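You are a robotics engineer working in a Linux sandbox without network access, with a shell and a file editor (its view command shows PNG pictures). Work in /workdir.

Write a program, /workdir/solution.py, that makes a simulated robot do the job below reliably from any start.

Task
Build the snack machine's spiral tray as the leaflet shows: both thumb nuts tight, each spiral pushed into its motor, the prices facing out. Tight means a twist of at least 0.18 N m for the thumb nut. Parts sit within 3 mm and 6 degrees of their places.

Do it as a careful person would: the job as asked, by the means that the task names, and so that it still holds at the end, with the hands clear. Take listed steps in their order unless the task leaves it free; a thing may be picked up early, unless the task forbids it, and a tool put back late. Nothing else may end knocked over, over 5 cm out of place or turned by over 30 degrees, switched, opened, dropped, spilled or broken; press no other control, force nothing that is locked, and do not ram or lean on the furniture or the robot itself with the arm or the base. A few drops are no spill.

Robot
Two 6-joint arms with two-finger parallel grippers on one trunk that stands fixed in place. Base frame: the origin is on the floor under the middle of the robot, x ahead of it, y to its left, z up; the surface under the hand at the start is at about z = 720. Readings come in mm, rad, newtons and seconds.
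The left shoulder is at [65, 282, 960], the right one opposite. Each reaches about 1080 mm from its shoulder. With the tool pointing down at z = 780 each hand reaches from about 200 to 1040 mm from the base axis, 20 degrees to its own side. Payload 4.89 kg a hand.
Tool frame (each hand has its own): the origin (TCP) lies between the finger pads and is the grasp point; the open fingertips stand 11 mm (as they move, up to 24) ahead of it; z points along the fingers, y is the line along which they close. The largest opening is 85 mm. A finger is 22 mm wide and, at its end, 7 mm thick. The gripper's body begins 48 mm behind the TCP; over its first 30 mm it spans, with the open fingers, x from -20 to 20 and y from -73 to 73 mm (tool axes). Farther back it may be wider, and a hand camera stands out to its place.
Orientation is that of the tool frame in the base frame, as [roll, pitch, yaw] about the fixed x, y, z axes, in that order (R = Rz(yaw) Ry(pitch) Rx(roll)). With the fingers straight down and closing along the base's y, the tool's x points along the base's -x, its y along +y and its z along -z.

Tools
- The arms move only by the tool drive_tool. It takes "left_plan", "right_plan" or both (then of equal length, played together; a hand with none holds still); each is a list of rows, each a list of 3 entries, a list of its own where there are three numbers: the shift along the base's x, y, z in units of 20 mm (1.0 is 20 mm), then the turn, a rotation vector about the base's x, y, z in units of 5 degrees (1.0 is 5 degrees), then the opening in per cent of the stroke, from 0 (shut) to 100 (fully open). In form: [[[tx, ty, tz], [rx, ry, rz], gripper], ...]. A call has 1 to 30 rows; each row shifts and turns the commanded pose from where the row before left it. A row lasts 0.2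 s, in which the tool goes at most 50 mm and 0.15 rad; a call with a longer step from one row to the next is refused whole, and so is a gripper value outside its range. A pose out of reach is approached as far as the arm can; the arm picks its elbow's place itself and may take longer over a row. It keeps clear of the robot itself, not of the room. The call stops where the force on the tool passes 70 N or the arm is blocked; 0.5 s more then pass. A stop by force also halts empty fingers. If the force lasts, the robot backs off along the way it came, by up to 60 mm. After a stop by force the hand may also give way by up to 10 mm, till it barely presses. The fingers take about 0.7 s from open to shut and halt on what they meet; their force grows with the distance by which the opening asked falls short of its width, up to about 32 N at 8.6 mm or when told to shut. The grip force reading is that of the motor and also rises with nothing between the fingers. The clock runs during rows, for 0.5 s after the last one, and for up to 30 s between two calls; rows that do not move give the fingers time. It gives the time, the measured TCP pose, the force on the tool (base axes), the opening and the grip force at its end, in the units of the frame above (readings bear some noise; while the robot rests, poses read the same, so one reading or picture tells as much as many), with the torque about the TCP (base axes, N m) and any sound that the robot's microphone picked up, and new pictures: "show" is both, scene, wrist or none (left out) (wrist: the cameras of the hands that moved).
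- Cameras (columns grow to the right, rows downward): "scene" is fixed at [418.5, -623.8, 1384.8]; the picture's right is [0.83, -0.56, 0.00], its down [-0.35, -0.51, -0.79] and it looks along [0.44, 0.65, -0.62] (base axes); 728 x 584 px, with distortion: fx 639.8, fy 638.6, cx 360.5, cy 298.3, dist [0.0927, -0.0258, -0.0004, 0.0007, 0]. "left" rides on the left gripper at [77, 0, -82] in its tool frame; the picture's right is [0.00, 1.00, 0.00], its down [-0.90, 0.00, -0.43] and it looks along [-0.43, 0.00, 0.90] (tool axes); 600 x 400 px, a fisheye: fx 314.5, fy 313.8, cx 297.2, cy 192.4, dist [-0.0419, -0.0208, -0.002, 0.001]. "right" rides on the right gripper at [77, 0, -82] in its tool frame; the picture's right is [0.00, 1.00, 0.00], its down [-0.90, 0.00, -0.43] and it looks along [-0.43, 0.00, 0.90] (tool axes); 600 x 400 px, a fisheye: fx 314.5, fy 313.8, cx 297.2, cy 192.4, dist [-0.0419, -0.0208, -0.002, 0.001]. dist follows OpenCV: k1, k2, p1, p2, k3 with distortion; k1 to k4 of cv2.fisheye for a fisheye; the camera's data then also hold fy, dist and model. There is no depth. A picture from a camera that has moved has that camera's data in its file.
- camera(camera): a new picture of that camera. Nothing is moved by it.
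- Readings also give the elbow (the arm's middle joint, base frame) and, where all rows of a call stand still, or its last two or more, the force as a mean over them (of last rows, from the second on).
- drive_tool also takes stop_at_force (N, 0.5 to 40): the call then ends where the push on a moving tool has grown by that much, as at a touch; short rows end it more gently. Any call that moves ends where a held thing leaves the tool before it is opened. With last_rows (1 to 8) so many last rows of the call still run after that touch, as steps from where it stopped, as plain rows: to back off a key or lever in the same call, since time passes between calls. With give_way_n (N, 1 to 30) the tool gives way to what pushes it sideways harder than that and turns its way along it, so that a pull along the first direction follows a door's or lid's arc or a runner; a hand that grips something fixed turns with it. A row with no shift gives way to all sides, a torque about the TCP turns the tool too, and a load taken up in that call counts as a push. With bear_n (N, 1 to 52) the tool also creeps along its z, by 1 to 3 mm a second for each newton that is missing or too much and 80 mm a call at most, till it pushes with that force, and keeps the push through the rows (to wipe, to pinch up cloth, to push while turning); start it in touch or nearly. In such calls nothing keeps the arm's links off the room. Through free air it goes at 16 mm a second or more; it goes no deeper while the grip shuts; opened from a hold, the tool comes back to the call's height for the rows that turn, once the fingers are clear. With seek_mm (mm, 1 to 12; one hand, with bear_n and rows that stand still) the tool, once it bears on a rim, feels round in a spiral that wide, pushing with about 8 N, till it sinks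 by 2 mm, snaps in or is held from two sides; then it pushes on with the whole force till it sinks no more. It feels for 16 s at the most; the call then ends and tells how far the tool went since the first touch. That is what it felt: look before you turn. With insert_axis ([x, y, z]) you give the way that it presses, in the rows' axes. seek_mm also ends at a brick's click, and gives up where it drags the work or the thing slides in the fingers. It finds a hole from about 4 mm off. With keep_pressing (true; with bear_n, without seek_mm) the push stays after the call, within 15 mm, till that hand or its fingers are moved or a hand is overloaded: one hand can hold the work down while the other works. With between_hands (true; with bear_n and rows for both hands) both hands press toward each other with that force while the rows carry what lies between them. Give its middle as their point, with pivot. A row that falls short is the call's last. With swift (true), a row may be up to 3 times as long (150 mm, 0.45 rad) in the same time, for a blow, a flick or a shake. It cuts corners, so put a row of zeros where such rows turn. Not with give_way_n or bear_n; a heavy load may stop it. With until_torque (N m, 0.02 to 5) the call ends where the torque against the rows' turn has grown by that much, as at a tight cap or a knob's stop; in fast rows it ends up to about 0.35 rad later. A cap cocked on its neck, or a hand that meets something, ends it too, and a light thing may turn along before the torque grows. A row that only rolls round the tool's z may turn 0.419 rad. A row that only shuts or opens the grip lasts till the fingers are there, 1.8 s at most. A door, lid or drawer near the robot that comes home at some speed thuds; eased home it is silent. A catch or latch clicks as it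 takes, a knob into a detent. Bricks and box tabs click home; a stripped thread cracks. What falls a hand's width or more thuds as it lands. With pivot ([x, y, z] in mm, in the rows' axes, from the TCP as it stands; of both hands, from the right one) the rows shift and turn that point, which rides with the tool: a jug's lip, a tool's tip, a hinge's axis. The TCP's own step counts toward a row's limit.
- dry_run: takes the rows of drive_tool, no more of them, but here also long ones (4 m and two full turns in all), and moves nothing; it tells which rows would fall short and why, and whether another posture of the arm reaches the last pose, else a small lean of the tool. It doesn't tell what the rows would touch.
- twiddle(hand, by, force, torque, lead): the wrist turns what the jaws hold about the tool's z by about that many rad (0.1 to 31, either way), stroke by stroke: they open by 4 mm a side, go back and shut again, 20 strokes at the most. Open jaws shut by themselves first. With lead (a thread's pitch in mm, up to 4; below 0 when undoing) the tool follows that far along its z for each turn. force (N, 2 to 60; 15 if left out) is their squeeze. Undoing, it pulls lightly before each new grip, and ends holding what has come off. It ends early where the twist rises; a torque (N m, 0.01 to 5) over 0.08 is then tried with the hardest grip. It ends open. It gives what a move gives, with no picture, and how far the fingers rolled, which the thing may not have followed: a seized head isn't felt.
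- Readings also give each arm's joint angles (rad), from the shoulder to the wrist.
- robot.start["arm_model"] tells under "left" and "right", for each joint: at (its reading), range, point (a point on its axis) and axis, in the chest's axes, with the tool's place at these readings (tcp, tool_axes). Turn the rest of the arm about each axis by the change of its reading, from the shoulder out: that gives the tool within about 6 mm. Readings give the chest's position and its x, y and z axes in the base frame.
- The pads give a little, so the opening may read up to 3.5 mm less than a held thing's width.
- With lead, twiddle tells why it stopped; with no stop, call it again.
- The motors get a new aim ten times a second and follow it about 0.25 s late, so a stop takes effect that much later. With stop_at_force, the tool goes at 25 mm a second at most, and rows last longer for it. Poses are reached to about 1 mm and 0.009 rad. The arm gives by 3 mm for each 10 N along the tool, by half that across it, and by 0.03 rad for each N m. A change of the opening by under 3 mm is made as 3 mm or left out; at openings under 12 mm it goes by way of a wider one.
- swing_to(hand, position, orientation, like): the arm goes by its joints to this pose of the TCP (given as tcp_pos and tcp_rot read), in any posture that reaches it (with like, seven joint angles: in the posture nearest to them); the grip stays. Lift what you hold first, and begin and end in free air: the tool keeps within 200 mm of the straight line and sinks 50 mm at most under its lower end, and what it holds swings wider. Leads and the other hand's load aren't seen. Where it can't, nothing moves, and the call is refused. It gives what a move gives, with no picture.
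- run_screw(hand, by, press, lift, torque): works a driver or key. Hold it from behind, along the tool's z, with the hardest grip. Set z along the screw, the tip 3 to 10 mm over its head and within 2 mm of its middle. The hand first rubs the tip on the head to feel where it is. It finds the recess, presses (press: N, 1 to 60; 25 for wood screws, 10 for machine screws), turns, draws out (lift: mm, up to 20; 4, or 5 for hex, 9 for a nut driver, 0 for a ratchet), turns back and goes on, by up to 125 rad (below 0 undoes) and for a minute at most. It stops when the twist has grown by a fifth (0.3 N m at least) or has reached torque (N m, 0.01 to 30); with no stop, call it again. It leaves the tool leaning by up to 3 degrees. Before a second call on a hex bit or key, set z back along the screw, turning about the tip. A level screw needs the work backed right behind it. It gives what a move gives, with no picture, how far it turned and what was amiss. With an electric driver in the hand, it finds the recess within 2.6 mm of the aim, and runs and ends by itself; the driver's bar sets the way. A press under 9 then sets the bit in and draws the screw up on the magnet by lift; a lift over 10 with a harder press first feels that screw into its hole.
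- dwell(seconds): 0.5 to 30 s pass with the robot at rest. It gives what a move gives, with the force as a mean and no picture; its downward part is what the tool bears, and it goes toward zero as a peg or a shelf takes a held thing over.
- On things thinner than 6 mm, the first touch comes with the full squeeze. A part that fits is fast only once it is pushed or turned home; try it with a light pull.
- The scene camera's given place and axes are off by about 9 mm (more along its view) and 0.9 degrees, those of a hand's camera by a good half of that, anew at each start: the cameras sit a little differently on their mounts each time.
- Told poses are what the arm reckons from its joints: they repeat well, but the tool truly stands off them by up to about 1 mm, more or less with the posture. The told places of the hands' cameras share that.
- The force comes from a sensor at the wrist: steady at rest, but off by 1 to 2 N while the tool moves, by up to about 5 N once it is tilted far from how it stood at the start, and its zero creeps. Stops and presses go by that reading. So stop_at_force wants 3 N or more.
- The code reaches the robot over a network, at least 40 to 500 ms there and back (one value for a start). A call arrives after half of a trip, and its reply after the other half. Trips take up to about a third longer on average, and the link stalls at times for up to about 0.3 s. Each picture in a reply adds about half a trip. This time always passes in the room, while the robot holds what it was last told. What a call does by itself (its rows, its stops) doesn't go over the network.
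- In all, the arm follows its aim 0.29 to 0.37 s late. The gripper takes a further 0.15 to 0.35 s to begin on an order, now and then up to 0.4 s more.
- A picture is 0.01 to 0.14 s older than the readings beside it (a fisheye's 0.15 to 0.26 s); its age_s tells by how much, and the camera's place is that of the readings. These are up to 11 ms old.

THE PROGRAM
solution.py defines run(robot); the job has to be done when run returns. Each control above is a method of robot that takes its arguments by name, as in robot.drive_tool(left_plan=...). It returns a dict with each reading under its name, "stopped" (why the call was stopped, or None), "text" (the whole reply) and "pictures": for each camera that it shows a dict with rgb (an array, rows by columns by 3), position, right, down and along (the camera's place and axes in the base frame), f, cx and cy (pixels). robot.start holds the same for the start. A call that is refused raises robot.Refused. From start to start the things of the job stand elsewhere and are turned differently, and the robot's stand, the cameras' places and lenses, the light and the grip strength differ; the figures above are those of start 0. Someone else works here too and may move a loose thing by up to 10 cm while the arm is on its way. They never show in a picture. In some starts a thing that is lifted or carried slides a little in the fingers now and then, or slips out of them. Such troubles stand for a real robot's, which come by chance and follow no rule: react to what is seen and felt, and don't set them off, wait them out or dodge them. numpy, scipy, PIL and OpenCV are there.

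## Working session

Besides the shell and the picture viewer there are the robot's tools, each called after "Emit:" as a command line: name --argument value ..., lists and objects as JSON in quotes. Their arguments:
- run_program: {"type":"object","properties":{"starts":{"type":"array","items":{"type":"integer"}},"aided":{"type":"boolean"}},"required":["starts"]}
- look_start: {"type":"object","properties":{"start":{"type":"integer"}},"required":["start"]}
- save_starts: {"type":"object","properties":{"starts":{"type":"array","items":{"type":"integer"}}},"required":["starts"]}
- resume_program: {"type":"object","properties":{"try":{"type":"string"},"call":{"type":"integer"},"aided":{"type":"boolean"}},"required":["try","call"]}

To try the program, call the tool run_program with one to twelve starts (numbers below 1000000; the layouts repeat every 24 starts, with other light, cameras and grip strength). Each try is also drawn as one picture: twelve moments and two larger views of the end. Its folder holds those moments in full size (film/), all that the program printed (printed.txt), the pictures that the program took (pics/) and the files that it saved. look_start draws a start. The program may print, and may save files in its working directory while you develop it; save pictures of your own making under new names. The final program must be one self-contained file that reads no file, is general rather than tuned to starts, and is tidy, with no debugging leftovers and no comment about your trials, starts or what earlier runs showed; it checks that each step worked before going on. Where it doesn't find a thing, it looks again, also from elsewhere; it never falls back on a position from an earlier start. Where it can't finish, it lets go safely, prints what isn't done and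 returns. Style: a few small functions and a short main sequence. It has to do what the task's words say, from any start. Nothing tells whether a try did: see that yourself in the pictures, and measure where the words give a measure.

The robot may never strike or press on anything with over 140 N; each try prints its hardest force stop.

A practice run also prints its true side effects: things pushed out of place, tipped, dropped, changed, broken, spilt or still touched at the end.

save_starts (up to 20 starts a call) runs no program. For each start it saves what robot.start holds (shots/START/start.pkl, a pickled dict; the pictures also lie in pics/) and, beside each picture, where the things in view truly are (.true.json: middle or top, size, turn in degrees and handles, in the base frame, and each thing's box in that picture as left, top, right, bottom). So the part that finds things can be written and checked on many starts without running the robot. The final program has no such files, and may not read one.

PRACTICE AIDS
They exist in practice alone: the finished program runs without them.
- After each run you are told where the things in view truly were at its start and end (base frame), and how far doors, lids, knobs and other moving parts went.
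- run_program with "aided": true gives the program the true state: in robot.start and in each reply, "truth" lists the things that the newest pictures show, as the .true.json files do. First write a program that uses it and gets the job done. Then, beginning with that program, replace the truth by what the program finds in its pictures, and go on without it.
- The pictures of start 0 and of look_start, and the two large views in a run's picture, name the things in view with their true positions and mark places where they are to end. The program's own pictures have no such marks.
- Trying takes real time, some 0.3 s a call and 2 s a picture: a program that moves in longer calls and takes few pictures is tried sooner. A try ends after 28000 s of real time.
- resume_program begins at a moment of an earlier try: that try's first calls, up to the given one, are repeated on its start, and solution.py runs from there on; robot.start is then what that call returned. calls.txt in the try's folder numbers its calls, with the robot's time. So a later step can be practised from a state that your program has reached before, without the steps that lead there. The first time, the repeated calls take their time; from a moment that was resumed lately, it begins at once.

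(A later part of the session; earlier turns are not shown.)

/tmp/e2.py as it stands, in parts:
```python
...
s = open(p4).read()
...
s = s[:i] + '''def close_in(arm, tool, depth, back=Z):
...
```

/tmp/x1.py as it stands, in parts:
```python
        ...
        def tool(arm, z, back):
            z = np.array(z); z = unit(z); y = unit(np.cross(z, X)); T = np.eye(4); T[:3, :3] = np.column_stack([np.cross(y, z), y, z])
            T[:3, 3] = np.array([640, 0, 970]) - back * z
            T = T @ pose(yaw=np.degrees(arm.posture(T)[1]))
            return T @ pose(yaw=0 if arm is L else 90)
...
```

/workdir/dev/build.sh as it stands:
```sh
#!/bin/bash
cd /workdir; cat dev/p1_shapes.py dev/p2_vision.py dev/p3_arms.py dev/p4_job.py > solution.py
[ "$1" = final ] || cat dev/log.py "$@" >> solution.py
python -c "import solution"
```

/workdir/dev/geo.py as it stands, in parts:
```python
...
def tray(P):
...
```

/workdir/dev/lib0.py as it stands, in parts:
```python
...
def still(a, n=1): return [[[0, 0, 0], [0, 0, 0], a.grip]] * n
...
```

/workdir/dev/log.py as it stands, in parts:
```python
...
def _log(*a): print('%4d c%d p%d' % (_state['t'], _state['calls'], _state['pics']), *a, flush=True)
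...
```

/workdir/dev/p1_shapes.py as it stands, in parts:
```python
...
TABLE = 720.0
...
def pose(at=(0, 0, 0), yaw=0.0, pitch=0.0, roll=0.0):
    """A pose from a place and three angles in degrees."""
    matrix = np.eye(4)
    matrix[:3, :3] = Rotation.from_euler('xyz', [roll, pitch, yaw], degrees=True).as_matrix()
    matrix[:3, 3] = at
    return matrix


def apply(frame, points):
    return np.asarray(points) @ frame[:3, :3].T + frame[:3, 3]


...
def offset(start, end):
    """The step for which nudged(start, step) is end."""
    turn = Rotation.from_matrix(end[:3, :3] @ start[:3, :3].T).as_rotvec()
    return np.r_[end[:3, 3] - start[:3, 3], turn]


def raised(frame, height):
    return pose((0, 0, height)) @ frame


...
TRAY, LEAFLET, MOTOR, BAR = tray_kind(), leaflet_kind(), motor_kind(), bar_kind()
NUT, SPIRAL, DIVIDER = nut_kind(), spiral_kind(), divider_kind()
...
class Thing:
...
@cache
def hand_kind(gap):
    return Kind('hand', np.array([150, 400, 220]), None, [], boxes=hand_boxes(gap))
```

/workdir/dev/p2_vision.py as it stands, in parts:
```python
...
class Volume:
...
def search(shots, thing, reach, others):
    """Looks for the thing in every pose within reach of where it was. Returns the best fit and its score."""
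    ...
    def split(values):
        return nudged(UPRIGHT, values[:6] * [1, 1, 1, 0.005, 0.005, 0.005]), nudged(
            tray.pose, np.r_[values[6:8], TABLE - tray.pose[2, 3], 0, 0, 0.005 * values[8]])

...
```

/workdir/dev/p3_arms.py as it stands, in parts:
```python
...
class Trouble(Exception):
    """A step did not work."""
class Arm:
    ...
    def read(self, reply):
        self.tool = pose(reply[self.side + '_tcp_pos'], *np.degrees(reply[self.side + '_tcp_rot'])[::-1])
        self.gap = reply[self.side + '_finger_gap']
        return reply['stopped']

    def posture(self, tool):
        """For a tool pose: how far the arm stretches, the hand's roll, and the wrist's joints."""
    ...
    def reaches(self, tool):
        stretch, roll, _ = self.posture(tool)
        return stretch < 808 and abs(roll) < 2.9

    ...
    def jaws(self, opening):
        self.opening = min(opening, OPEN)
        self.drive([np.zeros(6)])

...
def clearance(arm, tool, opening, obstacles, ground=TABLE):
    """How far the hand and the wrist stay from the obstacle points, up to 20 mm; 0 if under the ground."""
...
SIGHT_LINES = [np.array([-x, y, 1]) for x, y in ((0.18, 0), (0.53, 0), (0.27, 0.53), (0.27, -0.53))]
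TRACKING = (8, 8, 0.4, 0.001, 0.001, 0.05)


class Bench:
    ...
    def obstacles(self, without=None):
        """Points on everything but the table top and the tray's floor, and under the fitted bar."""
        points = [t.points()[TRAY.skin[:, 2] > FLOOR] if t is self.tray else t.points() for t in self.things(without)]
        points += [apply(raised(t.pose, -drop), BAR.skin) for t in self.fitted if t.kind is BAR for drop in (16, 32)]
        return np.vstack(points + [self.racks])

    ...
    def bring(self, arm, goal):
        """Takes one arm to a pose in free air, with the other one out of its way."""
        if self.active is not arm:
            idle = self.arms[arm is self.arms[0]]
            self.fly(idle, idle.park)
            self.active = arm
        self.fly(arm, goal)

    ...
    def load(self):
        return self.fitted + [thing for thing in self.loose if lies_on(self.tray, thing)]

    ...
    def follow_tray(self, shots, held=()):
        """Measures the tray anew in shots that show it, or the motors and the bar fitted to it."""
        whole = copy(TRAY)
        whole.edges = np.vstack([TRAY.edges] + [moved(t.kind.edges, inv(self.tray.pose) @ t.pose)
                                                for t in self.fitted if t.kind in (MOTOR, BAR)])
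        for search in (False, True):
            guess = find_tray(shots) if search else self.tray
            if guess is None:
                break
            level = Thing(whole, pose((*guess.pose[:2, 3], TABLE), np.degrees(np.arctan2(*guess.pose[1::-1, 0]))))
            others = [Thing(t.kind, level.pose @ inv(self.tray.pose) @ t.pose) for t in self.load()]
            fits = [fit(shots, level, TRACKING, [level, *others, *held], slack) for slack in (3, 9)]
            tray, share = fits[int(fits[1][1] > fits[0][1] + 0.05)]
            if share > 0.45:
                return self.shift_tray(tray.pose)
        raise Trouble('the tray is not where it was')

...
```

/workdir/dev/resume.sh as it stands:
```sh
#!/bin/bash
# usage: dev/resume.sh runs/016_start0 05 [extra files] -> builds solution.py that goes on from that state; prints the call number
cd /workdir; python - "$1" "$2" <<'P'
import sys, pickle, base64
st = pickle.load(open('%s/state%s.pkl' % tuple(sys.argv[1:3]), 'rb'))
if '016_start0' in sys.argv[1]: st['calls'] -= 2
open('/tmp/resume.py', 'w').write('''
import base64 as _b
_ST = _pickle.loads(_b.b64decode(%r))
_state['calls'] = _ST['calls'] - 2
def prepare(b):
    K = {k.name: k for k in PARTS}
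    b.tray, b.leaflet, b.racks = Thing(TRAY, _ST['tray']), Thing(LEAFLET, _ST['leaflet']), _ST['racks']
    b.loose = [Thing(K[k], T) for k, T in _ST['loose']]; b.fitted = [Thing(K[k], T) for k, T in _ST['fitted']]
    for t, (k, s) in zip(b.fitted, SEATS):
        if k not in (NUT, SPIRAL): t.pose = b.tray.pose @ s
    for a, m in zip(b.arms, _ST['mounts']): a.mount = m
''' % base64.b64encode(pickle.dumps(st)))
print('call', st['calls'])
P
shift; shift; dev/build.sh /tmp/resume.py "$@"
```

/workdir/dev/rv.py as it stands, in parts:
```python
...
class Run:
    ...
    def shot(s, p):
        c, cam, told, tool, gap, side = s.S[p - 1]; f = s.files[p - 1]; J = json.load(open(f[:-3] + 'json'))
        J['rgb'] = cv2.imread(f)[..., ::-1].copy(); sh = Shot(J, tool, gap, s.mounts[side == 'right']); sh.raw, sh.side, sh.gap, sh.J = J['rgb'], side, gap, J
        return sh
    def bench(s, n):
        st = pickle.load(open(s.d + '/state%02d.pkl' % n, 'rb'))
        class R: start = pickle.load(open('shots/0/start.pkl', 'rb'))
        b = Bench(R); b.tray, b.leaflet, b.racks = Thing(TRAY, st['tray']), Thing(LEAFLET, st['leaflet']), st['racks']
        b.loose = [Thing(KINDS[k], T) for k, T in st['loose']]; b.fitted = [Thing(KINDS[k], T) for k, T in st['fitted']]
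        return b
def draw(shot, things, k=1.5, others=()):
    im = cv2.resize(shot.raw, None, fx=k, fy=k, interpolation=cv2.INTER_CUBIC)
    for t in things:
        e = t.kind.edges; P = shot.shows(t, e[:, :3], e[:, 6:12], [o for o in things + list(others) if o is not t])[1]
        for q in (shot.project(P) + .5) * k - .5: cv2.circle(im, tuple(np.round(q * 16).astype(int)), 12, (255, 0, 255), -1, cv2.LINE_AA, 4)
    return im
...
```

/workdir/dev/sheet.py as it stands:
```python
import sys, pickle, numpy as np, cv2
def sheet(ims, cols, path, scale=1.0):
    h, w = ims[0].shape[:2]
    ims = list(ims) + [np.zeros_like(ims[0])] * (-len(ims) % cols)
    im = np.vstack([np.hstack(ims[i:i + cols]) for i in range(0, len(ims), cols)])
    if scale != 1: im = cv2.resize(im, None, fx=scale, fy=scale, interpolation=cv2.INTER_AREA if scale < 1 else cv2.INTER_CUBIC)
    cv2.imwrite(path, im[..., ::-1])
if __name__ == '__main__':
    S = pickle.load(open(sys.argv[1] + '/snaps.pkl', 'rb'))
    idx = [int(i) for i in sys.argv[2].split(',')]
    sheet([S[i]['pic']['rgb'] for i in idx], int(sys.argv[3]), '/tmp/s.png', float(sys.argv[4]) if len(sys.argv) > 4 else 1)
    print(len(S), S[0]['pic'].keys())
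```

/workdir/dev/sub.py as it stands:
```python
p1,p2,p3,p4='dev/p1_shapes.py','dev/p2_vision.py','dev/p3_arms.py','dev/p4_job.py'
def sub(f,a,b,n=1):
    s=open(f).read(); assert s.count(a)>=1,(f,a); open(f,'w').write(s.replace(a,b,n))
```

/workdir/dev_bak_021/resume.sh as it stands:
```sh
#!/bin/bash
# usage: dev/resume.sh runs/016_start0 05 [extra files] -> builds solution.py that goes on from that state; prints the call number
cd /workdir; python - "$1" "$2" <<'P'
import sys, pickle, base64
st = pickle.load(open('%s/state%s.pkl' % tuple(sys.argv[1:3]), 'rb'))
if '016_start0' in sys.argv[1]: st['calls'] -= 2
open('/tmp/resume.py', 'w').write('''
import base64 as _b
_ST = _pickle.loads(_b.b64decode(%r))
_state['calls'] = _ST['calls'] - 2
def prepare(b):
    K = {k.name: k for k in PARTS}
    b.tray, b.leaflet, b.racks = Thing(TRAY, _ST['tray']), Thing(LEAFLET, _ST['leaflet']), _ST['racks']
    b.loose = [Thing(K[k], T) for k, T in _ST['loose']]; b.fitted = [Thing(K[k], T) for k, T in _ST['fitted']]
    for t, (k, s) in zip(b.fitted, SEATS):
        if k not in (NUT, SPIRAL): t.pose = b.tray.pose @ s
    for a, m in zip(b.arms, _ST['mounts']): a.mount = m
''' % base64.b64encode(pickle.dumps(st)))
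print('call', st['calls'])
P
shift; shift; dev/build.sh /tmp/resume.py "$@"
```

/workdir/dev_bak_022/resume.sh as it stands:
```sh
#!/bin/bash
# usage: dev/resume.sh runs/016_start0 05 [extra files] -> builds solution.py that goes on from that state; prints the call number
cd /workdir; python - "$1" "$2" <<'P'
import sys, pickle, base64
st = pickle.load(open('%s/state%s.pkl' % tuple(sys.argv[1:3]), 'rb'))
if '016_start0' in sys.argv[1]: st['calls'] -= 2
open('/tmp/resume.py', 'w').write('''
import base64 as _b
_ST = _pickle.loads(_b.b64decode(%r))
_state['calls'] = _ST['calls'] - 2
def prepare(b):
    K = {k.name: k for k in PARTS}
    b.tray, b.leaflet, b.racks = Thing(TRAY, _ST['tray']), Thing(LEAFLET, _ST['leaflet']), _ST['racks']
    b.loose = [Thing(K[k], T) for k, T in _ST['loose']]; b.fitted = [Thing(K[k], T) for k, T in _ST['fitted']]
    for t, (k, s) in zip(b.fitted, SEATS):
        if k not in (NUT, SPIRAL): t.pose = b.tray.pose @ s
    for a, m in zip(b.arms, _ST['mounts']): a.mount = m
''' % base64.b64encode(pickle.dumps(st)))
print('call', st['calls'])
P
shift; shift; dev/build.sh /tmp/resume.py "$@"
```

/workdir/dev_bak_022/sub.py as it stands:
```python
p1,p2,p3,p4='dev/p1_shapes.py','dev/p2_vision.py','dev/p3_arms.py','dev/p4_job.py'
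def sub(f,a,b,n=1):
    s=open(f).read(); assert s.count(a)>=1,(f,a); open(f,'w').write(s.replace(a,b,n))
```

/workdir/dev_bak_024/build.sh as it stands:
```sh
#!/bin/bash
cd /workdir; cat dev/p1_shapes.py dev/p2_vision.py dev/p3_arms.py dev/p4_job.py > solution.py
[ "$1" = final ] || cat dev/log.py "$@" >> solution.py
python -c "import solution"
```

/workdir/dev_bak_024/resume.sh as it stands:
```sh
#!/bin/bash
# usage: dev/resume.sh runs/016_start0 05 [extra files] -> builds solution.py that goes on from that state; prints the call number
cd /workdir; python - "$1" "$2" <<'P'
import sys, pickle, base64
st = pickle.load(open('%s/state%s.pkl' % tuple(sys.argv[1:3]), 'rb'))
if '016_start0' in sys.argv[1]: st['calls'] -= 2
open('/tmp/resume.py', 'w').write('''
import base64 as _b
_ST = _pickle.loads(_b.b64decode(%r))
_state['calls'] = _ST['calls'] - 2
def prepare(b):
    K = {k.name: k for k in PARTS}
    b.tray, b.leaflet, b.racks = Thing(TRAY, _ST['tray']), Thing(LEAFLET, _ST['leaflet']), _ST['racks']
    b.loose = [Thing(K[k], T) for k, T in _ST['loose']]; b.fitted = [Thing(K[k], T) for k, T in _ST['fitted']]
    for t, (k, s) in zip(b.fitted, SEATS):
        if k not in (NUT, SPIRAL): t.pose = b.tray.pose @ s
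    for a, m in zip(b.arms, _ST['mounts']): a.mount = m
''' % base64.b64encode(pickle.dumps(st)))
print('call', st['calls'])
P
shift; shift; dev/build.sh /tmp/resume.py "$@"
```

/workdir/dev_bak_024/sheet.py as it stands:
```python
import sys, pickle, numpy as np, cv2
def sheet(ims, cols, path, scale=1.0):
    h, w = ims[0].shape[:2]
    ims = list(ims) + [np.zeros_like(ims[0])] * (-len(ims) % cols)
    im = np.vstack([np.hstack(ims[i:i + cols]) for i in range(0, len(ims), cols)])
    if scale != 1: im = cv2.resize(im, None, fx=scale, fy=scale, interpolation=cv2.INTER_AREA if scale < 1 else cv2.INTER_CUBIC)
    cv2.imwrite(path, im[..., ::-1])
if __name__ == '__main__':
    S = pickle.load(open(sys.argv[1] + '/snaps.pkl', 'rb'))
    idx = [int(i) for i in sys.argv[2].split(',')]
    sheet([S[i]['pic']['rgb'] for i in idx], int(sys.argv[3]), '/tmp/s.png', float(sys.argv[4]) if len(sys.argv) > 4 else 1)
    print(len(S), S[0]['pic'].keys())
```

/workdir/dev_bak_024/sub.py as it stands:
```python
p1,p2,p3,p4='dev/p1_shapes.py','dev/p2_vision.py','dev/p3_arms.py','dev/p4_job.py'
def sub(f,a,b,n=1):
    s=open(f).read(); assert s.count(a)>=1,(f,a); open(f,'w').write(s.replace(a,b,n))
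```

View /tmp/s.png

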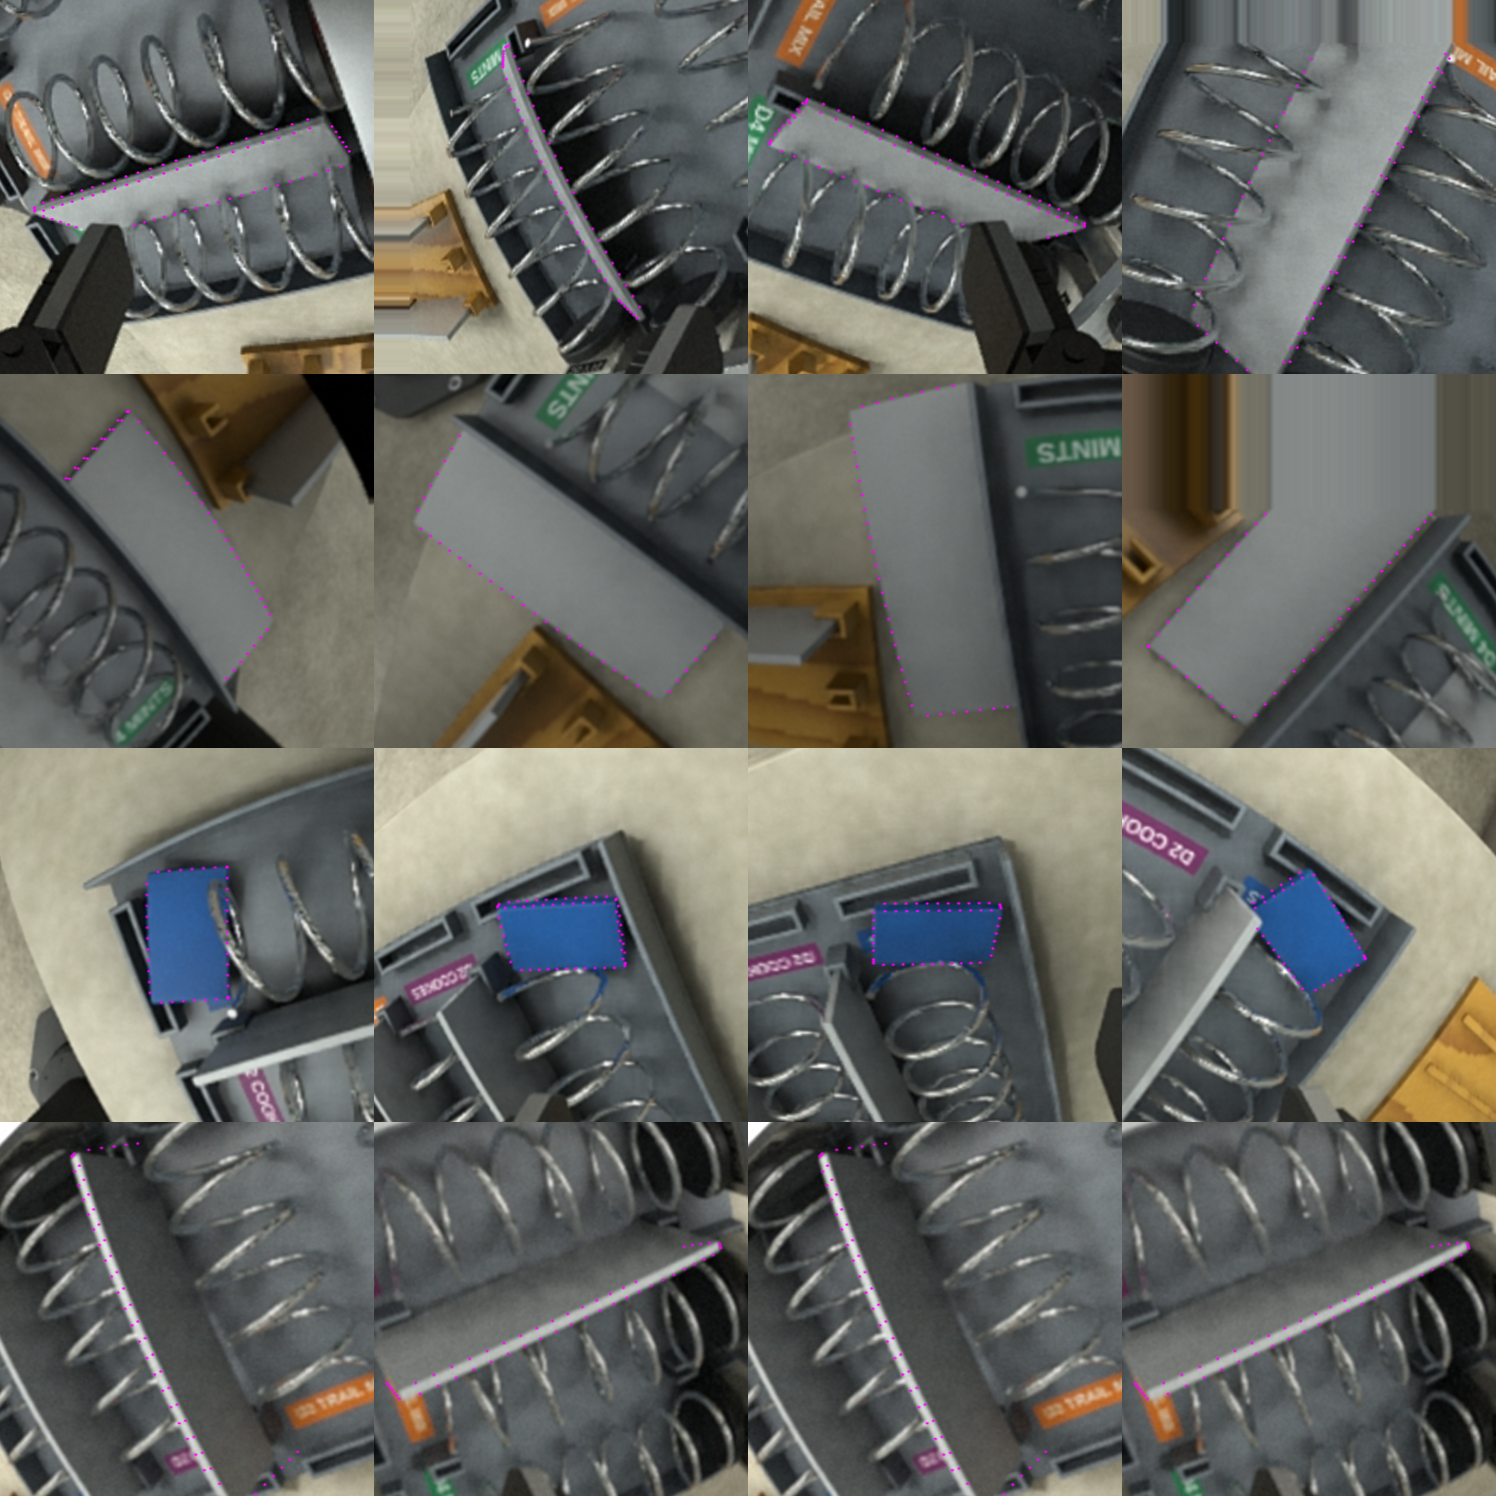

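```bash
cd /workdir && cat > dev/t_track.py <<'EOF'
exec(open('dev/rv.py').read())
import re
_fit = fit; last = []
def fit(*a, **k):
    r = _fit(*a, **k); last.append(r[1]); return r
for name in sys.argv[1:]:
    R = Run(name); L = open(R.d + '/printed.txt').read().split('\n'); n = -1; out = []; seen = set()
    for l in L:
        if '=== install' in l:
            key = l.split('install')[1]
            if key not in seen: seen.add(key); n = len([k for k in seen if not ('bar' in k and '12.' in k)]) - 1
        if (' sight ' in l or re.search(r'p\d+ tray ', l)) and n >= 7:
            p = int(re.search(r' p(\d+) ', l)[1]); old = [float(x) for x in re.findall(r'tra (\d\.\d\d)', l)]
            if not old: continue
            b = R.bench(n); T0 = b.tray.pose.copy(); last.clear()
            shots = [R.shot(p)] if ' sight ' in l else [R.shot(p - 1), R.shot(p)]
            try: b.follow_tray(shots); ok = ''
            except Trouble: ok = '!'
            out.append('%d:%.2f>%.2f%s(%.1f)' % (n, max(old), max(last[:2]), ok, norm(offset(T0, b.tray.pose)[:2])))
    print(name, ' '.join(out))
EOF
timeout 560 python dev/t_track.py 022_start26 022_start9 022_start32
```

```text
022_start26 7:0.72>0.60(0.4) 7:0.66>0.56(2.9) 7:0.79>0.70(0.2) 8:0.77>0.61(0.1) 8:0.72>0.59(4.3) 8:0.79>0.69(0.1) 9:0.78>0.62(0.4) 9:0.72>0.52(1.1) 9:0.75>0.66(0.2) 10:0.73>0.60(0.6) 10:0.71>0.48(1.1) 10:0.76>0.64(0.2) 11:0.86>0.78(0.6) 11:0.84>0.77(0.6) 11:0.72>0.66(0.3) 12:0.86>0.78(0.1) 12:0.86>0.79(0.3) 12:0.74>0.69(0.2) 12:0.86>0.77(0.2) 12:0.89>0.82(0.3) 12:0.76>0.69(0.2) 13:0.79>0.72(0.7) 13:0.82>0.72(0.6) 13:0.65>0.59(0.6) 14:0.78>0.69(0.2) 14:0.78>0.71(0.5) 14:0.72>0.62(0.2) 15:0.74>0.68(0.3) 15:0.80>0.69(0.3) 15:0.67>0.60(0.1) 16:0.72>0.63(0.3) 16:0.80>0.69(0.3) 16:0.60>0.55(0.1) 17:0.69>0.56(0.2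) 17:0.61>0.53(0.6) 17:0.55>0.51(0.1) 17:0.52>0.52(0.1)
022_start9 7:0.70>0.61(0.2) 7:0.73>0.55(0.6) 7:0.72>0.63(0.4) 8:0.73>0.57(0.6) 8:0.77>0.62(0.4) 8:0.70>0.63(0.3) 9:0.72>0.61(0.2) 9:0.79>0.60(0.5) 9:0.71>0.61(0.0) 10:0.58>0.48(0.8) 10:0.36>0.49(1.1) 10:0.63>0.63(0.2) 10:0.69>0.57(0.5) 10:0.80>0.57(0.9) 10:0.72>0.60(0.2) 11:0.50>0.52(1.2) 11:0.61>0.55(1.3) 11:0.62>0.55(1.0) 11:0.77>0.68(0.4) 11:0.66>0.62(0.4) 11:0.64>0.65(0.5) 11:0.74>0.68(0.9) 11:0.61>0.59(0.6) 11:0.57>0.55(1.0) 11:0.77>0.69(0.3) 12:0.64>0.59(0.5) 12:0.46>0.52(1.3) 12:0.76>0.63(0.2) 12:0.61>0.57(0.3) 13:0.51>0.54(0.4) 13:0.55>0.43!(0.0) 13:0.71>0.62(0.1) 14:0.66>0.57(0.5) 14:0.64>0.61(0.7) 14:0.68>0.59(0.3) 15:0.65>0.55(0.8) 15:0.65>0.58(0.4) 15:0.67>0.60(0.4) 16:0.77>0.74(0.4) 16:0.74>0.67(0.5) 16:0.65>0.60(0.4) 17:0.63>0.58(0.3) 17:0.61>0.63(0.4) 17:0.60>0.58(0.3) 17:0.61>0.56(0.1) 17:0.64>0.61(0.2) 17:0.52>0.51(0.4) 17:0.61>0.56(0.2) 17:0.62>0.60(0.2) 17:0.52>0.50(0.4) 17:0.60>0.55(0.4)
022_start32 7:0.76>0.65(0.6) 7:0.70>0.58(0.2) 7:0.76>0.68(0.4) 8:0.75>0.62(0.4) 8:0.72>0.59(0.4) 8:0.76>0.67(0.2) 9:0.70>0.59(0.2) 9:0.73>0.55(0.4) 9:0.71>0.62(0.4) 10:0.78>0.63(1.2) 10:0.71>0.47(1.2) 10:0.72>0.63(0.4) 11:0.86>0.79(0.3) 11:0.87>0.79(0.3) 11:0.75>0.67(0.2) 12:0.85>0.78(0.1) 12:0.86>0.78(0.4) 12:0.73>0.66(0.3) 13:0.86>0.78(0.2) 13:0.87>0.78(0.3) 13:0.75>0.69(0.2) 14:0.40>0.75(0.8) 14:0.60>0.68(0.6) 14:0.75>0.70(0.7) 15:0.78>0.71(0.3) 15:0.78>0.70(0.4) 15:0.76>0.69(0.2) 16:0.77>0.70(0.7) 16:0.85>0.75(0.4) 16:0.70>0.64(0.5) 17:0.81>0.69(0.5) 17:0.75>0.66(0.1) 17:0.67>0.60(0.1) 17:0.61>0.59(0.2)
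```

```bash
cd /workdir && cat dev/t_det.py | head -50
```

```text
exec(open('dev/tv.py').read())
import resource
PARTS = {BAR: 1, DIVIDER: 3, **{tag: 1 for tag in TAGS.values()}, MOTOR: 4, NUT: 2, SPIRAL: 4}
_id=identify; L=[]
def identify(*a):
    r=_id(*a); L.append(r); return r
for n in map(int,sys.argv[1:]):
    if n<100: shots,truth,tray=calibrated(n); ref=found(n)
    else:
        exec(open('dev/rv.py').read().split('class Run:')[0].split('exec(')[0]+'class Run:'+open('dev/rv.py').read().split('class Run:')[1].split('def draw')[0])
        R=Run('020_start19'); shots=[R.shot(p) for p in range(1,20)]; tray=Thing(TRAY,pickle.load(open(R.states[0],'rb'))['tray']); ref=found(19)
    t0=time.process_time(); ov=Overview(shots); things=[tray]+detect(ov,LEAFLET,1,[tray],[]); racks=find_racks(ov,tray); out=[]
    for kind,count in PARTS.items():
        L.clear(); t1=time.process_time(); got=detect(ov,kind,count,things,[]); things+=got
        ok=[min((norm(t.pose[:3,3]-r.pose[:3,3])+30*(t.pose[:3,0]@r.pose[:3,0]<.9)*(kind not in(BAR,DIVIDER,NUT)) for r in ref if r.kind is kind),default=99)<4 for t in got]
        sc=[s for t,s in L if t in got]; fs=[s for t,s in L if not any(norm(t.pose[:3,3]-g.pose[:3,3])<4 for g in got)]
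        out.append('%s%s %.2f/%.2f n%d %.0fs'%(kind.name[:3],'' if all(ok) and len(got)==count else '!!!',min(sc,default=0),max(fs,default=0),len(L),time.process_time()-t1))
    print(n,len(things),' '.join(out),'| %.0fs %dMB'%(time.process_time()-t0,resource.getrusage(0).ru_maxrss/1000),flush=True)
```

```bash
cd /workdir && cat > /tmp/e3.py <<'EOF'
exec(open('dev/sub.py').read())
sub(p3, "others = [Thing(t.kind, level.pose @ inv(self.tray.pose) @ t.pose) for t in self.load()]", "others = [Thing(solid(t.kind), level.pose @ inv(self.tray.pose) @ t.pose) for t in self.load()]")
sub(p3, "[level, *others, *held], slack)", "[level, *others, *held], slack)")
sub(p3, '''        whole = copy(TRAY)
''', '''        whole, held = copy(TRAY), [Thing(solid(t.kind), t.pose) for t in held]
''')
sub(p1, '''@cache
def hand_kind''', '''@cache
def solid(kind):
    """The kind as if nothing showed through it."""
    return replace(kind, opaque=None)


@cache
def hand_kind''')
EOF
python /tmp/e3.py; (timeout 560 python dev/t_track.py 022_start9 | cut -c1-1200) & timeout 570 python dev/t_det.py 0 3 4 11 13 19; wait
```

```text
022_start9 7:0.70>0.61(0.2) 7:0.73>0.55(0.6) 7:0.72>0.63(0.4) 8:0.73>0.57(0.6) 8:0.77>0.62(0.4) 8:0.70>0.62(0.3) 9:0.72>0.61(0.2) 9:0.79>0.65(0.5) 9:0.71>0.62(0.0) 10:0.58>0.46(0.8) 10:0.36>0.55(1.3) 10:0.63>0.63(0.2) 10:0.69>0.58(0.5) 10:0.80>0.70(0.7) 10:0.72>0.61(0.2) 11:0.50>0.47(2.1) 11:0.61>0.50(1.5) 11:0.62>0.47(1.5) 11:0.77>0.71(0.3) 11:0.66>0.62(0.4) 11:0.64>0.65(0.4) 11:0.74>0.71(0.9) 11:0.61>0.56(0.7) 11:0.57>0.55(1.0) 11:0.77>0.72(0.3) 12:0.64>0.43!(0.0) 12:0.46>0.46(1.6) 12:0.76>0.63(0.1) 12:0.61>0.55(0.3) 13:0.51>0.49(0.3) 13:0.55>0.40!(0.0) 13:0.71>0.64(0.1) 14:0.66>0.59(0.5) 14:0.64>0.62(0.7) 14:0.68>0.61(0.3) 15:0.65>0.57(0.8) 15:0.65>0.63(0.4) 15:0.67>0.59(0.4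) 16:0.77>0.73(0.3) 16:0.74>0.67(0.4) 16:0.65>0.60(0.3) 17:0.63>0.60(0.3) 17:0.61>0.62(0.4) 17:0.60>0.59(0.3) 17:0.61>0.57(0.1) 17:0.64>0.60(0.1) 17:0.52>0.48(0.4) 17:0.61>0.55(0.2) 17:0.62>0.60(0.1) 17:0.52>0.47(0.5) 17:0.60>0.54(0.4)
0 20 bar 0.60/0.00 n1 1s div 0.65/0.00 n3 2s blu 0.71/0.00 n1 1s pur 0.68/0.00 n1 1s ora 0.69/0.00 n1 1s gre 0.74/0.00 n1 1s mot 0.61/0.00 n4 2s nut 0.73/0.00 n2 1s spi 0.60/0.31 n10 13s | 26s 252MB
3 20 bar 0.59/0.00 n1 1s div 0.68/0.00 n3 2s blu 0.73/0.00 n1 1s pur 0.72/0.00 n1 1s ora 0.72/0.00 n1 1s gre 0.72/0.00 n1 1s mot 0.66/0.00 n4 2s nut 0.78/0.00 n2 1s spi 0.62/0.32 n7 10s | 23s 288MB
4 20 bar 0.64/0.00 n1 1s div 0.69/0.00 n3 2s blu 0.71/0.00 n1 1s pur 0.71/0.00 n1 1s ora 0.69/0.00 n1 1s gre 0.73/0.00 n1 1s mot 0.68/0.00 n4 2s nut 0.77/0.00 n2 1s spi 0.65/0.40 n12 15s | 28s 288MB
11 20 bar 0.54/0.42 n18 7s div 0.62/0.00 n3 2s blu 0.69/0.00 n1 1s pur 0.71/0.00 n1 1s ora 0.68/0.00 n1 1s gre 0.73/0.00 n1 1s mot 0.58/0.37 n10 4s nut 0.74/0.00 n2 1s spi 0.64/0.30 n6 9s | 30s 288MB
13 20 bar 0.68/0.00 n1 1s div 0.63/0.00 n3 2s blu 0.73/0.00 n1 1s pur 0.75/0.00 n1 1s ora 0.72/0.00 n1 1s gre 0.74/0.00 n1 1s mot 0.72/0.00 n4 2s nut 0.67/0.00 n2 1s spi 0.66/0.30 n8 11s | 25s 288MB
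19 20 bar 0.70/0.00 n1 1s div 0.62/0.00 n3 2s blu 0.73/0.00 n1 1s pur 0.73/0.00 n1 1s ora 0.77/0.00 n1 1s gre 0.71/0.00 n1 1s mot 0.62/0.00 n4 2s nut 0.77/0.00 n2 1s spi 0.60/0.00 n4 7s | 21s 288MB
```

```bash
cd /workdir && cat > /tmp/e4.py <<'EOF'
exec(open('dev/sub.py').read())
sub(p3, "others = [Thing(solid(t.kind), level.pose", "others = [Thing(t.kind, level.pose")
sub(p3, '''        whole, held = copy(TRAY), [Thing(solid(t.kind), t.pose) for t in held]
''', '''        whole = copy(TRAY)
''')
sub(p1, '''@cache
def solid(kind):
    """The kind as if nothing showed through it."""
    return replace(kind, opaque=None)


''', '')
EOF
python /tmp/e4.py; grep -n "p16[3-8] " runs/022_start9/printed.txt | cut -c1-230; cat > /tmp/v.py <<'EOF'
exec(open('dev/rv.py').read())
R=Run('022_start9'); b=R.bench(13)
sheet([draw(R.shot(p),[b.tray],1.2,b.load()) for p in (166,167)],2,'/tmp/s.png')
EOF
python /tmp/v.py
```

```text
305:1647 c633 p163 examine (divider[ 585.6 -117.7  753.2] y96.4 up1.00, 0.54) moved [-0.6  0.   0.7  0.  -0.   0. ]
306:1647 c633 p163 plan hop 2.4 left w4 goal[-12. -75.  32.] y0 tilt 0 at [ 0.  -0.  39.8] 
307:1651 c635 p164 divider above 0.69 [ 0.4 -0.3 -0.   0.   0.   0. ]
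308:1658 c640 p164 settle [ 586.  -118.   813.1] err [ 0.5  0.2  0.   0.  -0.4  0. ] 
309:1660 c641 p164 feel [ -0.  -0. -20.] left 0.4 F [-0.5  0.  -0.4] M [-1. -5.  0.] gap 13.2 
310:1662 c642 p164 jaws gap 4.0 F [-0.6  0.1  0. ] 
311:1668 c645 p165 sight div 0.64 [ 0.  -0.5  0.  -0.  -0.  -0. ]; div 0.70 [ 1.5 -0.5 -0.4 -0.  -3.2 -0. ]; tra 0.51 [ 0.8 -0.  -0.4 -0.   0.  -0.2]; tra 0.30 [ 4.7  0.1 -0.6  0.1  0.  -0.7] 
312:1670 c647 p166 sight div 0.64 [ 0.  -0.5  0.  -0.   0.  -0. ]; div 0.72 [ 3.3 -0.5 -0.2 -0.  -0.9 -0.1]; tra 0.55 [ 1.   0.2 -0.4  0.   0.   0.2]; tra 0.40 [ 4.3 -0.   0.1  0.   0.  -0.1] 
313:1677 c652 p166 settle [711.6 304.6 818.9] err [-0.4 -0.3  0.2  0.1 -0.1 -0.1] 
314:1681 c653 p166 feel [ -0.   -0.  -33.2] left 5.6 F [-1.4  0.3  1.3] M [-7. -2.  2.] gap 4.0 
315:1695 c659 p168 tray tra 0.71 [-1.9  0.  -0.3  0.   0.1 -0.1]; tra 0.68 [-1.8 -0.  -0.7 -0.   0.  -0.1] tray[706.8 228.4 719.7] y-173.7 up1.00
316:1695 c659 p168 examine (divider[710.2 303.9 751.8] y-173.7 up1.00, 0.72) moved [-0.3 -0.3  0.  -0.   0.  -0. ]
317:1695 c659 p168 === install blue tag [-108.   112.5   22. ]
```

View /tmp/s.png

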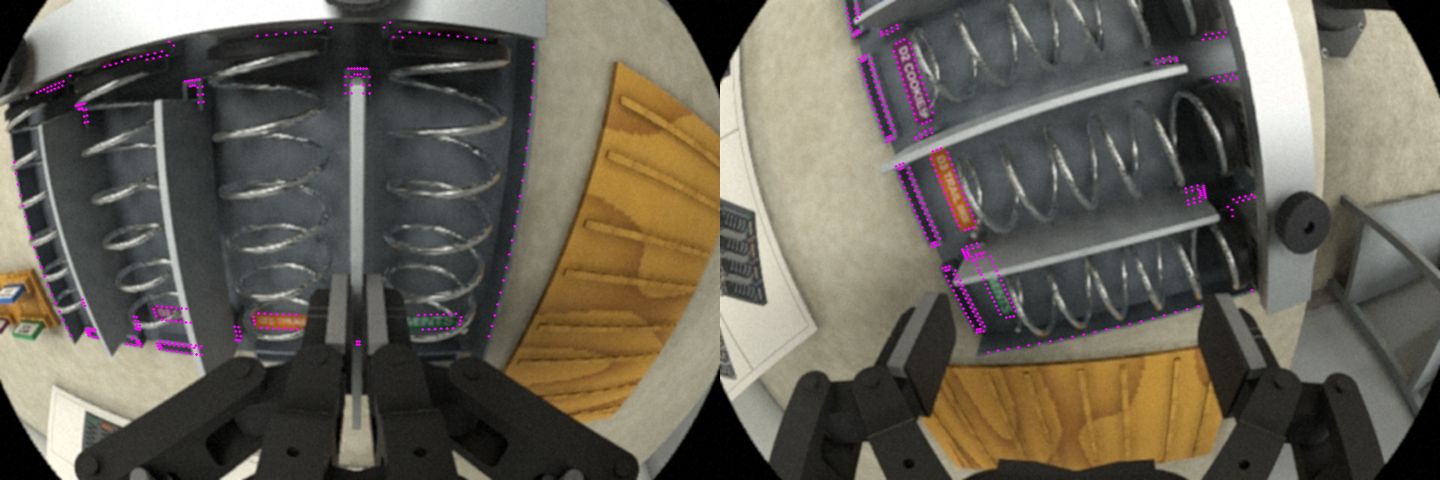

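```bash
cd /workdir && cat > dev/t_track2.py <<'EOF'
exec(open('dev/rv.py').read())
import re
_fit = fit; last = []
def fit(*a, **k):
    r = _fit(*a, **k); last.append(r[1]); return r
for name in sys.argv[1:]:
    R = Run(name); L = open(R.d + '/printed.txt').read().split('\n'); n = -1; out = []; seen = set(); S = []
    for l in L:
        if '=== install' in l:
            key = l.split('install')[1]
            if key not in seen: seen.add(key); n = len([k for k in seen if not ('bar' in k and '12.' in k)]) - 1
        if not 11 <= n <= 13: continue
        if ' sight ' in l: S = S[-1:] + [int(re.search(r' p(\d+) ', l)[1])]
        elif re.search(r'p\d+ tray ', l) and S:
            p = int(re.search(r' p(\d+) ', l)[1]); b = R.bench(n); b.follow_tray([R.shot(p - 1), R.shot(p)]); ref = b.tray.pose.copy(); o = []
            for q in S:
                sh = R.shot(q); b = R.bench(n); last.clear(); held = Thing(DIVIDER, sh.tool @ pose(39.8 * Z, roll=180))
                try: b.follow_tray([sh], [held]); o.append('%.2f %s' % (max(last[:2]), apply(inv(ref), b.tray.pose @ [-12, 0, 0, 1] @ np.eye(4)[:, :3])[:2] + [12, 0]))
                except Trouble: o.append('%.2f !' % max(last[:2]))
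            out.append('%d %s: ' % (n, 'bar' if sh.tool[:3, 0] @ ref[:3, 0] > 0 else 'front') + ' '.join(o)); S = []
    print(name, ' | '.join(out))
EOF
timeout 560 python dev/t_track2.py 022_start26 022_start9 022_start32 022_start27 022_start38; ls runs | tail -30
```

```text
022_start26 11 front: 0.79 [0.29 0.06] 0.78 [ 0.37 -0.01] | 12 front: 0.78 [-0.04 -0.26] 0.79 [ 0.13 -0.12] | 12 front: 0.79 [-0.14 -0.26] 0.84 [ 0.18 -0.04] | 13 front: 0.73 [0.11 0.05] 0.73 [0.1  0.06]
022_start9 11 bar: 0.56 [-0.84 -0.3 ] 0.55 [-0.59 -0.36] | 11 bar: 0.60 [-0.32 -0.21] 0.55 [-0.59 -0.6 ] | 12 bar: 0.59 [-0.04 -0.22] 0.52 [-1.14 -0.27] | 13 bar: 0.55 [-0.33  0.18] 0.43 !
022_start32 11 front: 0.80 [-0.45 -0.  ] 0.80 [0.15 0.06] | 12 front: 0.79 [0.07 0.24] 0.78 [-0.07  0.65] | 13 front: 0.79 [-0.03 -0.04] 0.80 [-0.04  0.08]
022_start27 11 front: 0.75 [-0.11 -0.21] 0.77 [0.15 0.07] | 12 front: 0.78 [ 0.15 -0.03] 0.81 [ 0.28 -0.01] | 13 front: 0.78 [ 0.26 -0.06] 0.77 [0.39 0.22]
022_start38 11 front: 0.76 [ 0.42 -0.05] 0.79 [0.32 0.26] | 12 front: 0.77 [0.32 0.07] 0.80 [0.64 0.37] | 13 front: 0.76 [0.15 0.24] 0.78 [0.24 0.19]
011_start0
012_start0
013_start0
014_start0
015_start0
016_start0
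017_start0
018_start0
019_start0
020_start1
020_start10
020_start13
020_start19
020_start4
020_start9
021_start1
021_start10
021_start13
021_start19
021_start4
021_start9
022_start26
022_start27
022_start29
022_start31
022_start32
022_start35
022_start38
022_start9
023_start26
```

```bash
cd /workdir && cat > /tmp/e5.py <<'EOF'
exec(open('dev/sub.py').read())
sub(p3, '''            fits = [fit(shots, level, TRACKING, [level, *others, *held], slack) for slack in (3, 9)]
            tray, share = fits[int(fits[1][1] > fits[0][1] + 0.05)]
            if share > 0.45:
''', '''            still, near, far = [fit(shots, level, spread, [level, *others, *held], slack)
                                for spread, slack in ((UNMOVED, 1), (TRACKING, 3), (TRACKING, 9))]
            tray, share = far if far[1] > near[1] + 0.05 else near
            # One poor shot tells less about the tray than the earlier ones did.
            if len(shots) == 1 and not search and share < min(0.65, still[1] + 0.08):
                tray, share = still[0], still[1] + 0.08
            if share > 0.45:
''')
sub(p3, "TRACKING = (8, 8, 0.4, 0.001, 0.001, 0.05)\n", "TRACKING, UNMOVED = (8, 8, 0.4, 0.001, 0.001, 0.05), (0.01, 0.01, 0.4, 0.001, 0.001, 0.0001)\n")
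EOF
python /tmp/e5.py; timeout 560 python dev/t_track2.py 022_start26 022_start9; dev/build.sh; sed -n '/^def stopovers/,/^def route/p' dev/p4_job.py
```

```text
022_start26 11 front: 0.78 [0.29 0.06] 0.78 [ 0.37 -0.01] | 12 front: 0.78 [-0.04 -0.26] 0.79 [ 0.13 -0.12] | 12 front: 0.79 [-0.14 -0.26] 0.83 [ 0.18 -0.04] | 13 front: 0.72 [0.11 0.05] 0.73 [0.1  0.06]
022_start9 11 bar: 0.56 [0.36 0.05] 0.55 [0.36 0.05] | 11 bar: 0.60 [ 0.32 -0.08] 0.55 [-0.59 -0.6 ] | 12 bar: 0.59 [0.06 0.2 ] 0.52 [0.05 0.2 ] | 13 bar: 0.55 [0.05 0.12] 0.46 [0.05 0.12]
def stopovers(bench, thing, seat, obstacles):
    """Free places in the tray where the thing can wait for another grasp."""
    kind = thing.kind
    if kind is SPIRAL:
        return [pose(-PEG * X) @ way for way in ways_to_sit(thing, seat)]
    if kind.holder:
        seats = [seat for other, seat in SEATS if (other.size == kind.size).all()]
        return [seat @ flip for seat in seats for flip in FLIPS[:2] if not any(
            norm(apply(bench.tray.pose, seat[:3, 3]) - t.pose[:3, 3]) < 20 for t in bench.things(thing)[1:])]
    lying = [r for rest in kind.rests[1:] for r in (rest, rest.T) if r[2, :3] @ thing.pose[2, :3] > 0.7 * thing.pose[2, 2] + 0.5]
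    rests = [UPRIGHT] + lying
    spots = [pose((x, y, FLOOR + kind.half_height(rest)), yaw) @ rest for rest in rests
             for x, y in ((-45, -112), (-45, 0), (-45, 112), (10, -75), (10, 75)) for yaw in range(0, 360, 45)]
    points = apply(inv(bench.tray.pose), nearby(obstacles, bench.tray.pose))
    return [spot for spot in spots if distance(apply(inv(spot), points), kind.boxes) > 4]


def route(bench, thing, seat, obstacles, stops=2):
```

```bash
cd /workdir && cat > dev/x_flat.py <<'EOF'

# ---- dev: lays the first of some kinds flat on the table, to practise righting them
_todo = {'divider': 40, 'blue tag': 45, 'purple tag': -45}
_place0 = place
def place(bench, thing, hop, held, seated):
    if thing.kind.name not in _todo: return _place0(bench, thing, hop, held, seated)
    lean, arm, obs = _todo.pop(thing.kind.name), hop.arm, bench.obstacles(thing)
    spots = [np.array([x, y, TABLE + 45.]) for x in range(620, 860, 20) for y in range(-400, 300, 20)]
    spots.sort(key=lambda s: -min(110, norm(obs[::5, :2] - s[:2], axis=1).min()) + 0.01 * norm(s - thing.pose[:3, 3]))
    for s in spots:
        tools = [pose(s, yaw) @ pose(**{'roll' if thing.kind is DIVIDER else 'pitch': lean}) @ inv(held) for yaw in range(0, 360, 30)]
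        tools = [t for t in tools + [t @ held @ pose(roll=180) @ inv(held) for t in tools] if t[2, 2] < -0.4 and arm.reaches(t) and arm.reaches(raised(t, 100)) and clearance(arm, t, 20, obs) > 10]
        if tools: break
    bench.bring(arm, min(tools, key=lambda t: abs(arm.posture(t)[1])))
    arm.jaws(hop.width + 20); _log('LAID', arm.tool[:3, 3]); arm.jaws(0)
    raise Trouble('laid flat')
EOF
dev/resume.sh runs/022_start26 13 dev/x_flat.py
```

```text
call 552
```

Emit:
resume_program --try "022_start26" --call 552

```text
start 26: the program ran to its end; ended at 2402 s after 383 calls; force stops 1, the hardest at 70 N; side effects: none; picture: runs/024_start26/film.png
truly, at the start (base frame, mm): spiral tray middle [831.0, 120.0, 763.0], turned -97.0 degrees; spiral motor middle [805.0, -101.0, 748.0], turned 78.0 degrees; spiral motor middle [938.0, -305.0, 748.0], turned 137.0 degrees; spiral motor middle [844.0, -325.0, 748.0], turned -98.0 degrees; spiral motor middle [1065.0, -158.0, 748.0], turned 133.0 degrees; clamp bar middle [651.0, 88.0, 726.0], turned -86.0 degrees; wire spiral middle [685.0, 435.0, 750.0], turned -160.0 degrees; wire spiral middle [760.0, 462.0, 750.0], turned -160.0 degrees; wire spiral middle [836.0, 490.0, 750.0], turned -160.0 degrees; wire spiral middle [911.0, 517.0, 750.0], turned -160.0 degrees; lane divider middle [636.0, -169.0, 754.0], turned -15.0 degrees; lane divider middle [670.0, -178.0, 754.0], turned -15.0 degrees; lane divider middle [704.0, -187.0, 754.0], turned -15.0 degrees; blue price tag middle [892.0, -100.0, 744.0], turned -106.0 degrees; purple price tag middle [906.0, -197.0, 744.0], turned -106.0 degrees; orange price tag middle [867.0, -187.0, 744.0], turned -106.0 degrees
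truly, at the end (base frame, mm): spiral tray middle [711.0, 120.0, 763.0], turned -97.0 degrees; spiral motor middle [817.0, 221.0, 754.0], turned -97.0 degrees; spiral motor middle [792.0, -3.0, 754.0], turned -97.0 degrees; spiral motor middle [800.0, 72.0, 754.0], turned -97.0 degrees; spiral motor middle [809.0, 147.0, 754.0], turned -97.0 degrees; clamp bar middle [805.0, 109.0, 788.0], turned -96.0 degrees; wire spiral middle [732.0, 232.0, 750.0], turned -97.0 degrees; wire spiral middle [722.0, 156.0, 750.0], turned -96.0 degrees; wire spiral middle [714.0, 82.0, 750.0], turned -97.0 degrees; wire spiral middle [705.0, 7.0, 750.0], turned -96.0 degrees; lane divider middle [707.0, 196.0, 752.0], turned 83.0 degrees; lane divider middle [698.0, 122.0, 752.0], turned 84.0 degrees; lane divider middle [690.0, 47.0, 752.0], turned -96.0 degrees; blue price tag middle [616.0, 244.0, 742.0], turned -97.0 degrees; purple price tag middle [607.0, 170.0, 742.0], turned -96.0 degrees; orange price tag middle [599.0, 95.0, 742.0], turned -97.0 degrees
0.  -0.  -0.5] 
2344 c913 p109 read  stops so far: 1, the hardest at 70 N 
2345 c914 p109 read  stops so far: 1, the hardest at 70 N 
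2347 c915 p109 read  stops so far: 1, the hardest at 70 N 
2348 c916 p109 read  stops so far: 1, the hardest at 70 N 
2349 c917 p109 read  stops so far: 1, the hardest at 70 N 
2349 c917 p109 settle [589.5  16.4 787.9] err [-0.1  0.5 -0.2 -0.1  0.3 -0.1] 
2353 c918 p109 read stopped in row 13 (right hand): the force on the tool changed by as much as was asked; the stops so far: 1, the hardest at 70 N 
2353 c918 p109 feel [ -0.   -0.  -25.8] left 4.9 F [ 0.4 -1.2  0.1] M [18. -5.  0.] gap 4.8 
2355 c919 p109 read  stops so far: 1, the hardest at 70 N 
2357 c920 p109 read  stops so far: 1, the hardest at 70 N 
2360 c921 p109 read  stops so far: 1, the hardest at 70 N 
2366 c923 p110 read  stops so far: 1, the hardest at 70 N 
2366 c924 p111 tray tra 0.53 [-0.  0. -0. -0. -0. -0.]; tra 0.54 [-0.3  0.2 -0.   0.1 -0.  -0. ]; tra 0.53 [-0.5  0.2 -0.3  0.1 -0.1 -0. ] tray[710.  120.1 720. ] y-6.5 up1.00
2366 c924 p111 examine (green tag[589.6  20.6 741.8] y-6.5 up1.00, 0.52) moved [-0.2 -0.   0.   0.   0.   0. ]
2374 c925 p111 read  stops so far: 1, the hardest at 70 N 
2381 c927 p112 read  stops so far: 1, the hardest at 70 N 
2384 c928 p112 read  stops so far: 1, the hardest at 70 N 
2389 c930 p113 read  stops so far: 1, the hardest at 70 N 
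2394 c932 p114 read  stops so far: 1, the hardest at 70 N 
2394 c933 p115 tray tra 0.47 [ 0.  -0.   0.3 -0.1  0.  -0. ]; tra 0.50 [ 0.5 -0.   0.2 -0.1  0.   0. ]; tra 0.39 [-0.6  0.2  0.7 -0.  -0.2  0.2] tray[710.4 120.  720.2] y-6.5 up1.00
2394 c933 p115 spiral above 0.53 [ 0.2  0.3 -0.3  4.  -0.4 -0.1]
2394 c933 p115 spiral above 0.54 [ 0.1  0.2  0.6  4.6 -0.4 -0.1]
2394 c933 p115 spiral above 0.54 [-0.3 -0.4  0.7  1.6 -0.2  0.1]
2394 c933 p115 spiral above 0.50 [-0.3 -0.2  0.4  5.  -0.4 -0.1]
2394 c933 p115 divider above 0.71 [-0.   0.4 -0.6  0.1 -0.  -0. ]
2394 c933 p115 divider above 0.67 [-0.3 -0.2 -0.7 -1.   0.1  0.1]
2394 c933 p115 divider above 0.65 [-0.1  0.1 -0.5  0.8 -0.2  0.2]
2394 c933 p115 blue tag above 0.65 [-0.6  0.3 -0.7  0.3  2.1 -0.3]
2394 c933 p115 purple tag above 0.52 [-0.5  0.1 -0.5  0.8  0.8 -0.5]
2394 c933 p115 orange tag above 0.42 [-0.1 -0.8 -0.1 -0.2  0.4 -0.1]
2394 c933 p115 green tag above 0.50 [-0.6 -0.2 -0.4 -0.2  1.  -0.6]
The tray is built.
2397 c934 p115 read  stops so far: 1, the hardest at 70 N 
2402 c935 p115 read  stops so far: 1, the hardest at 70 N
```

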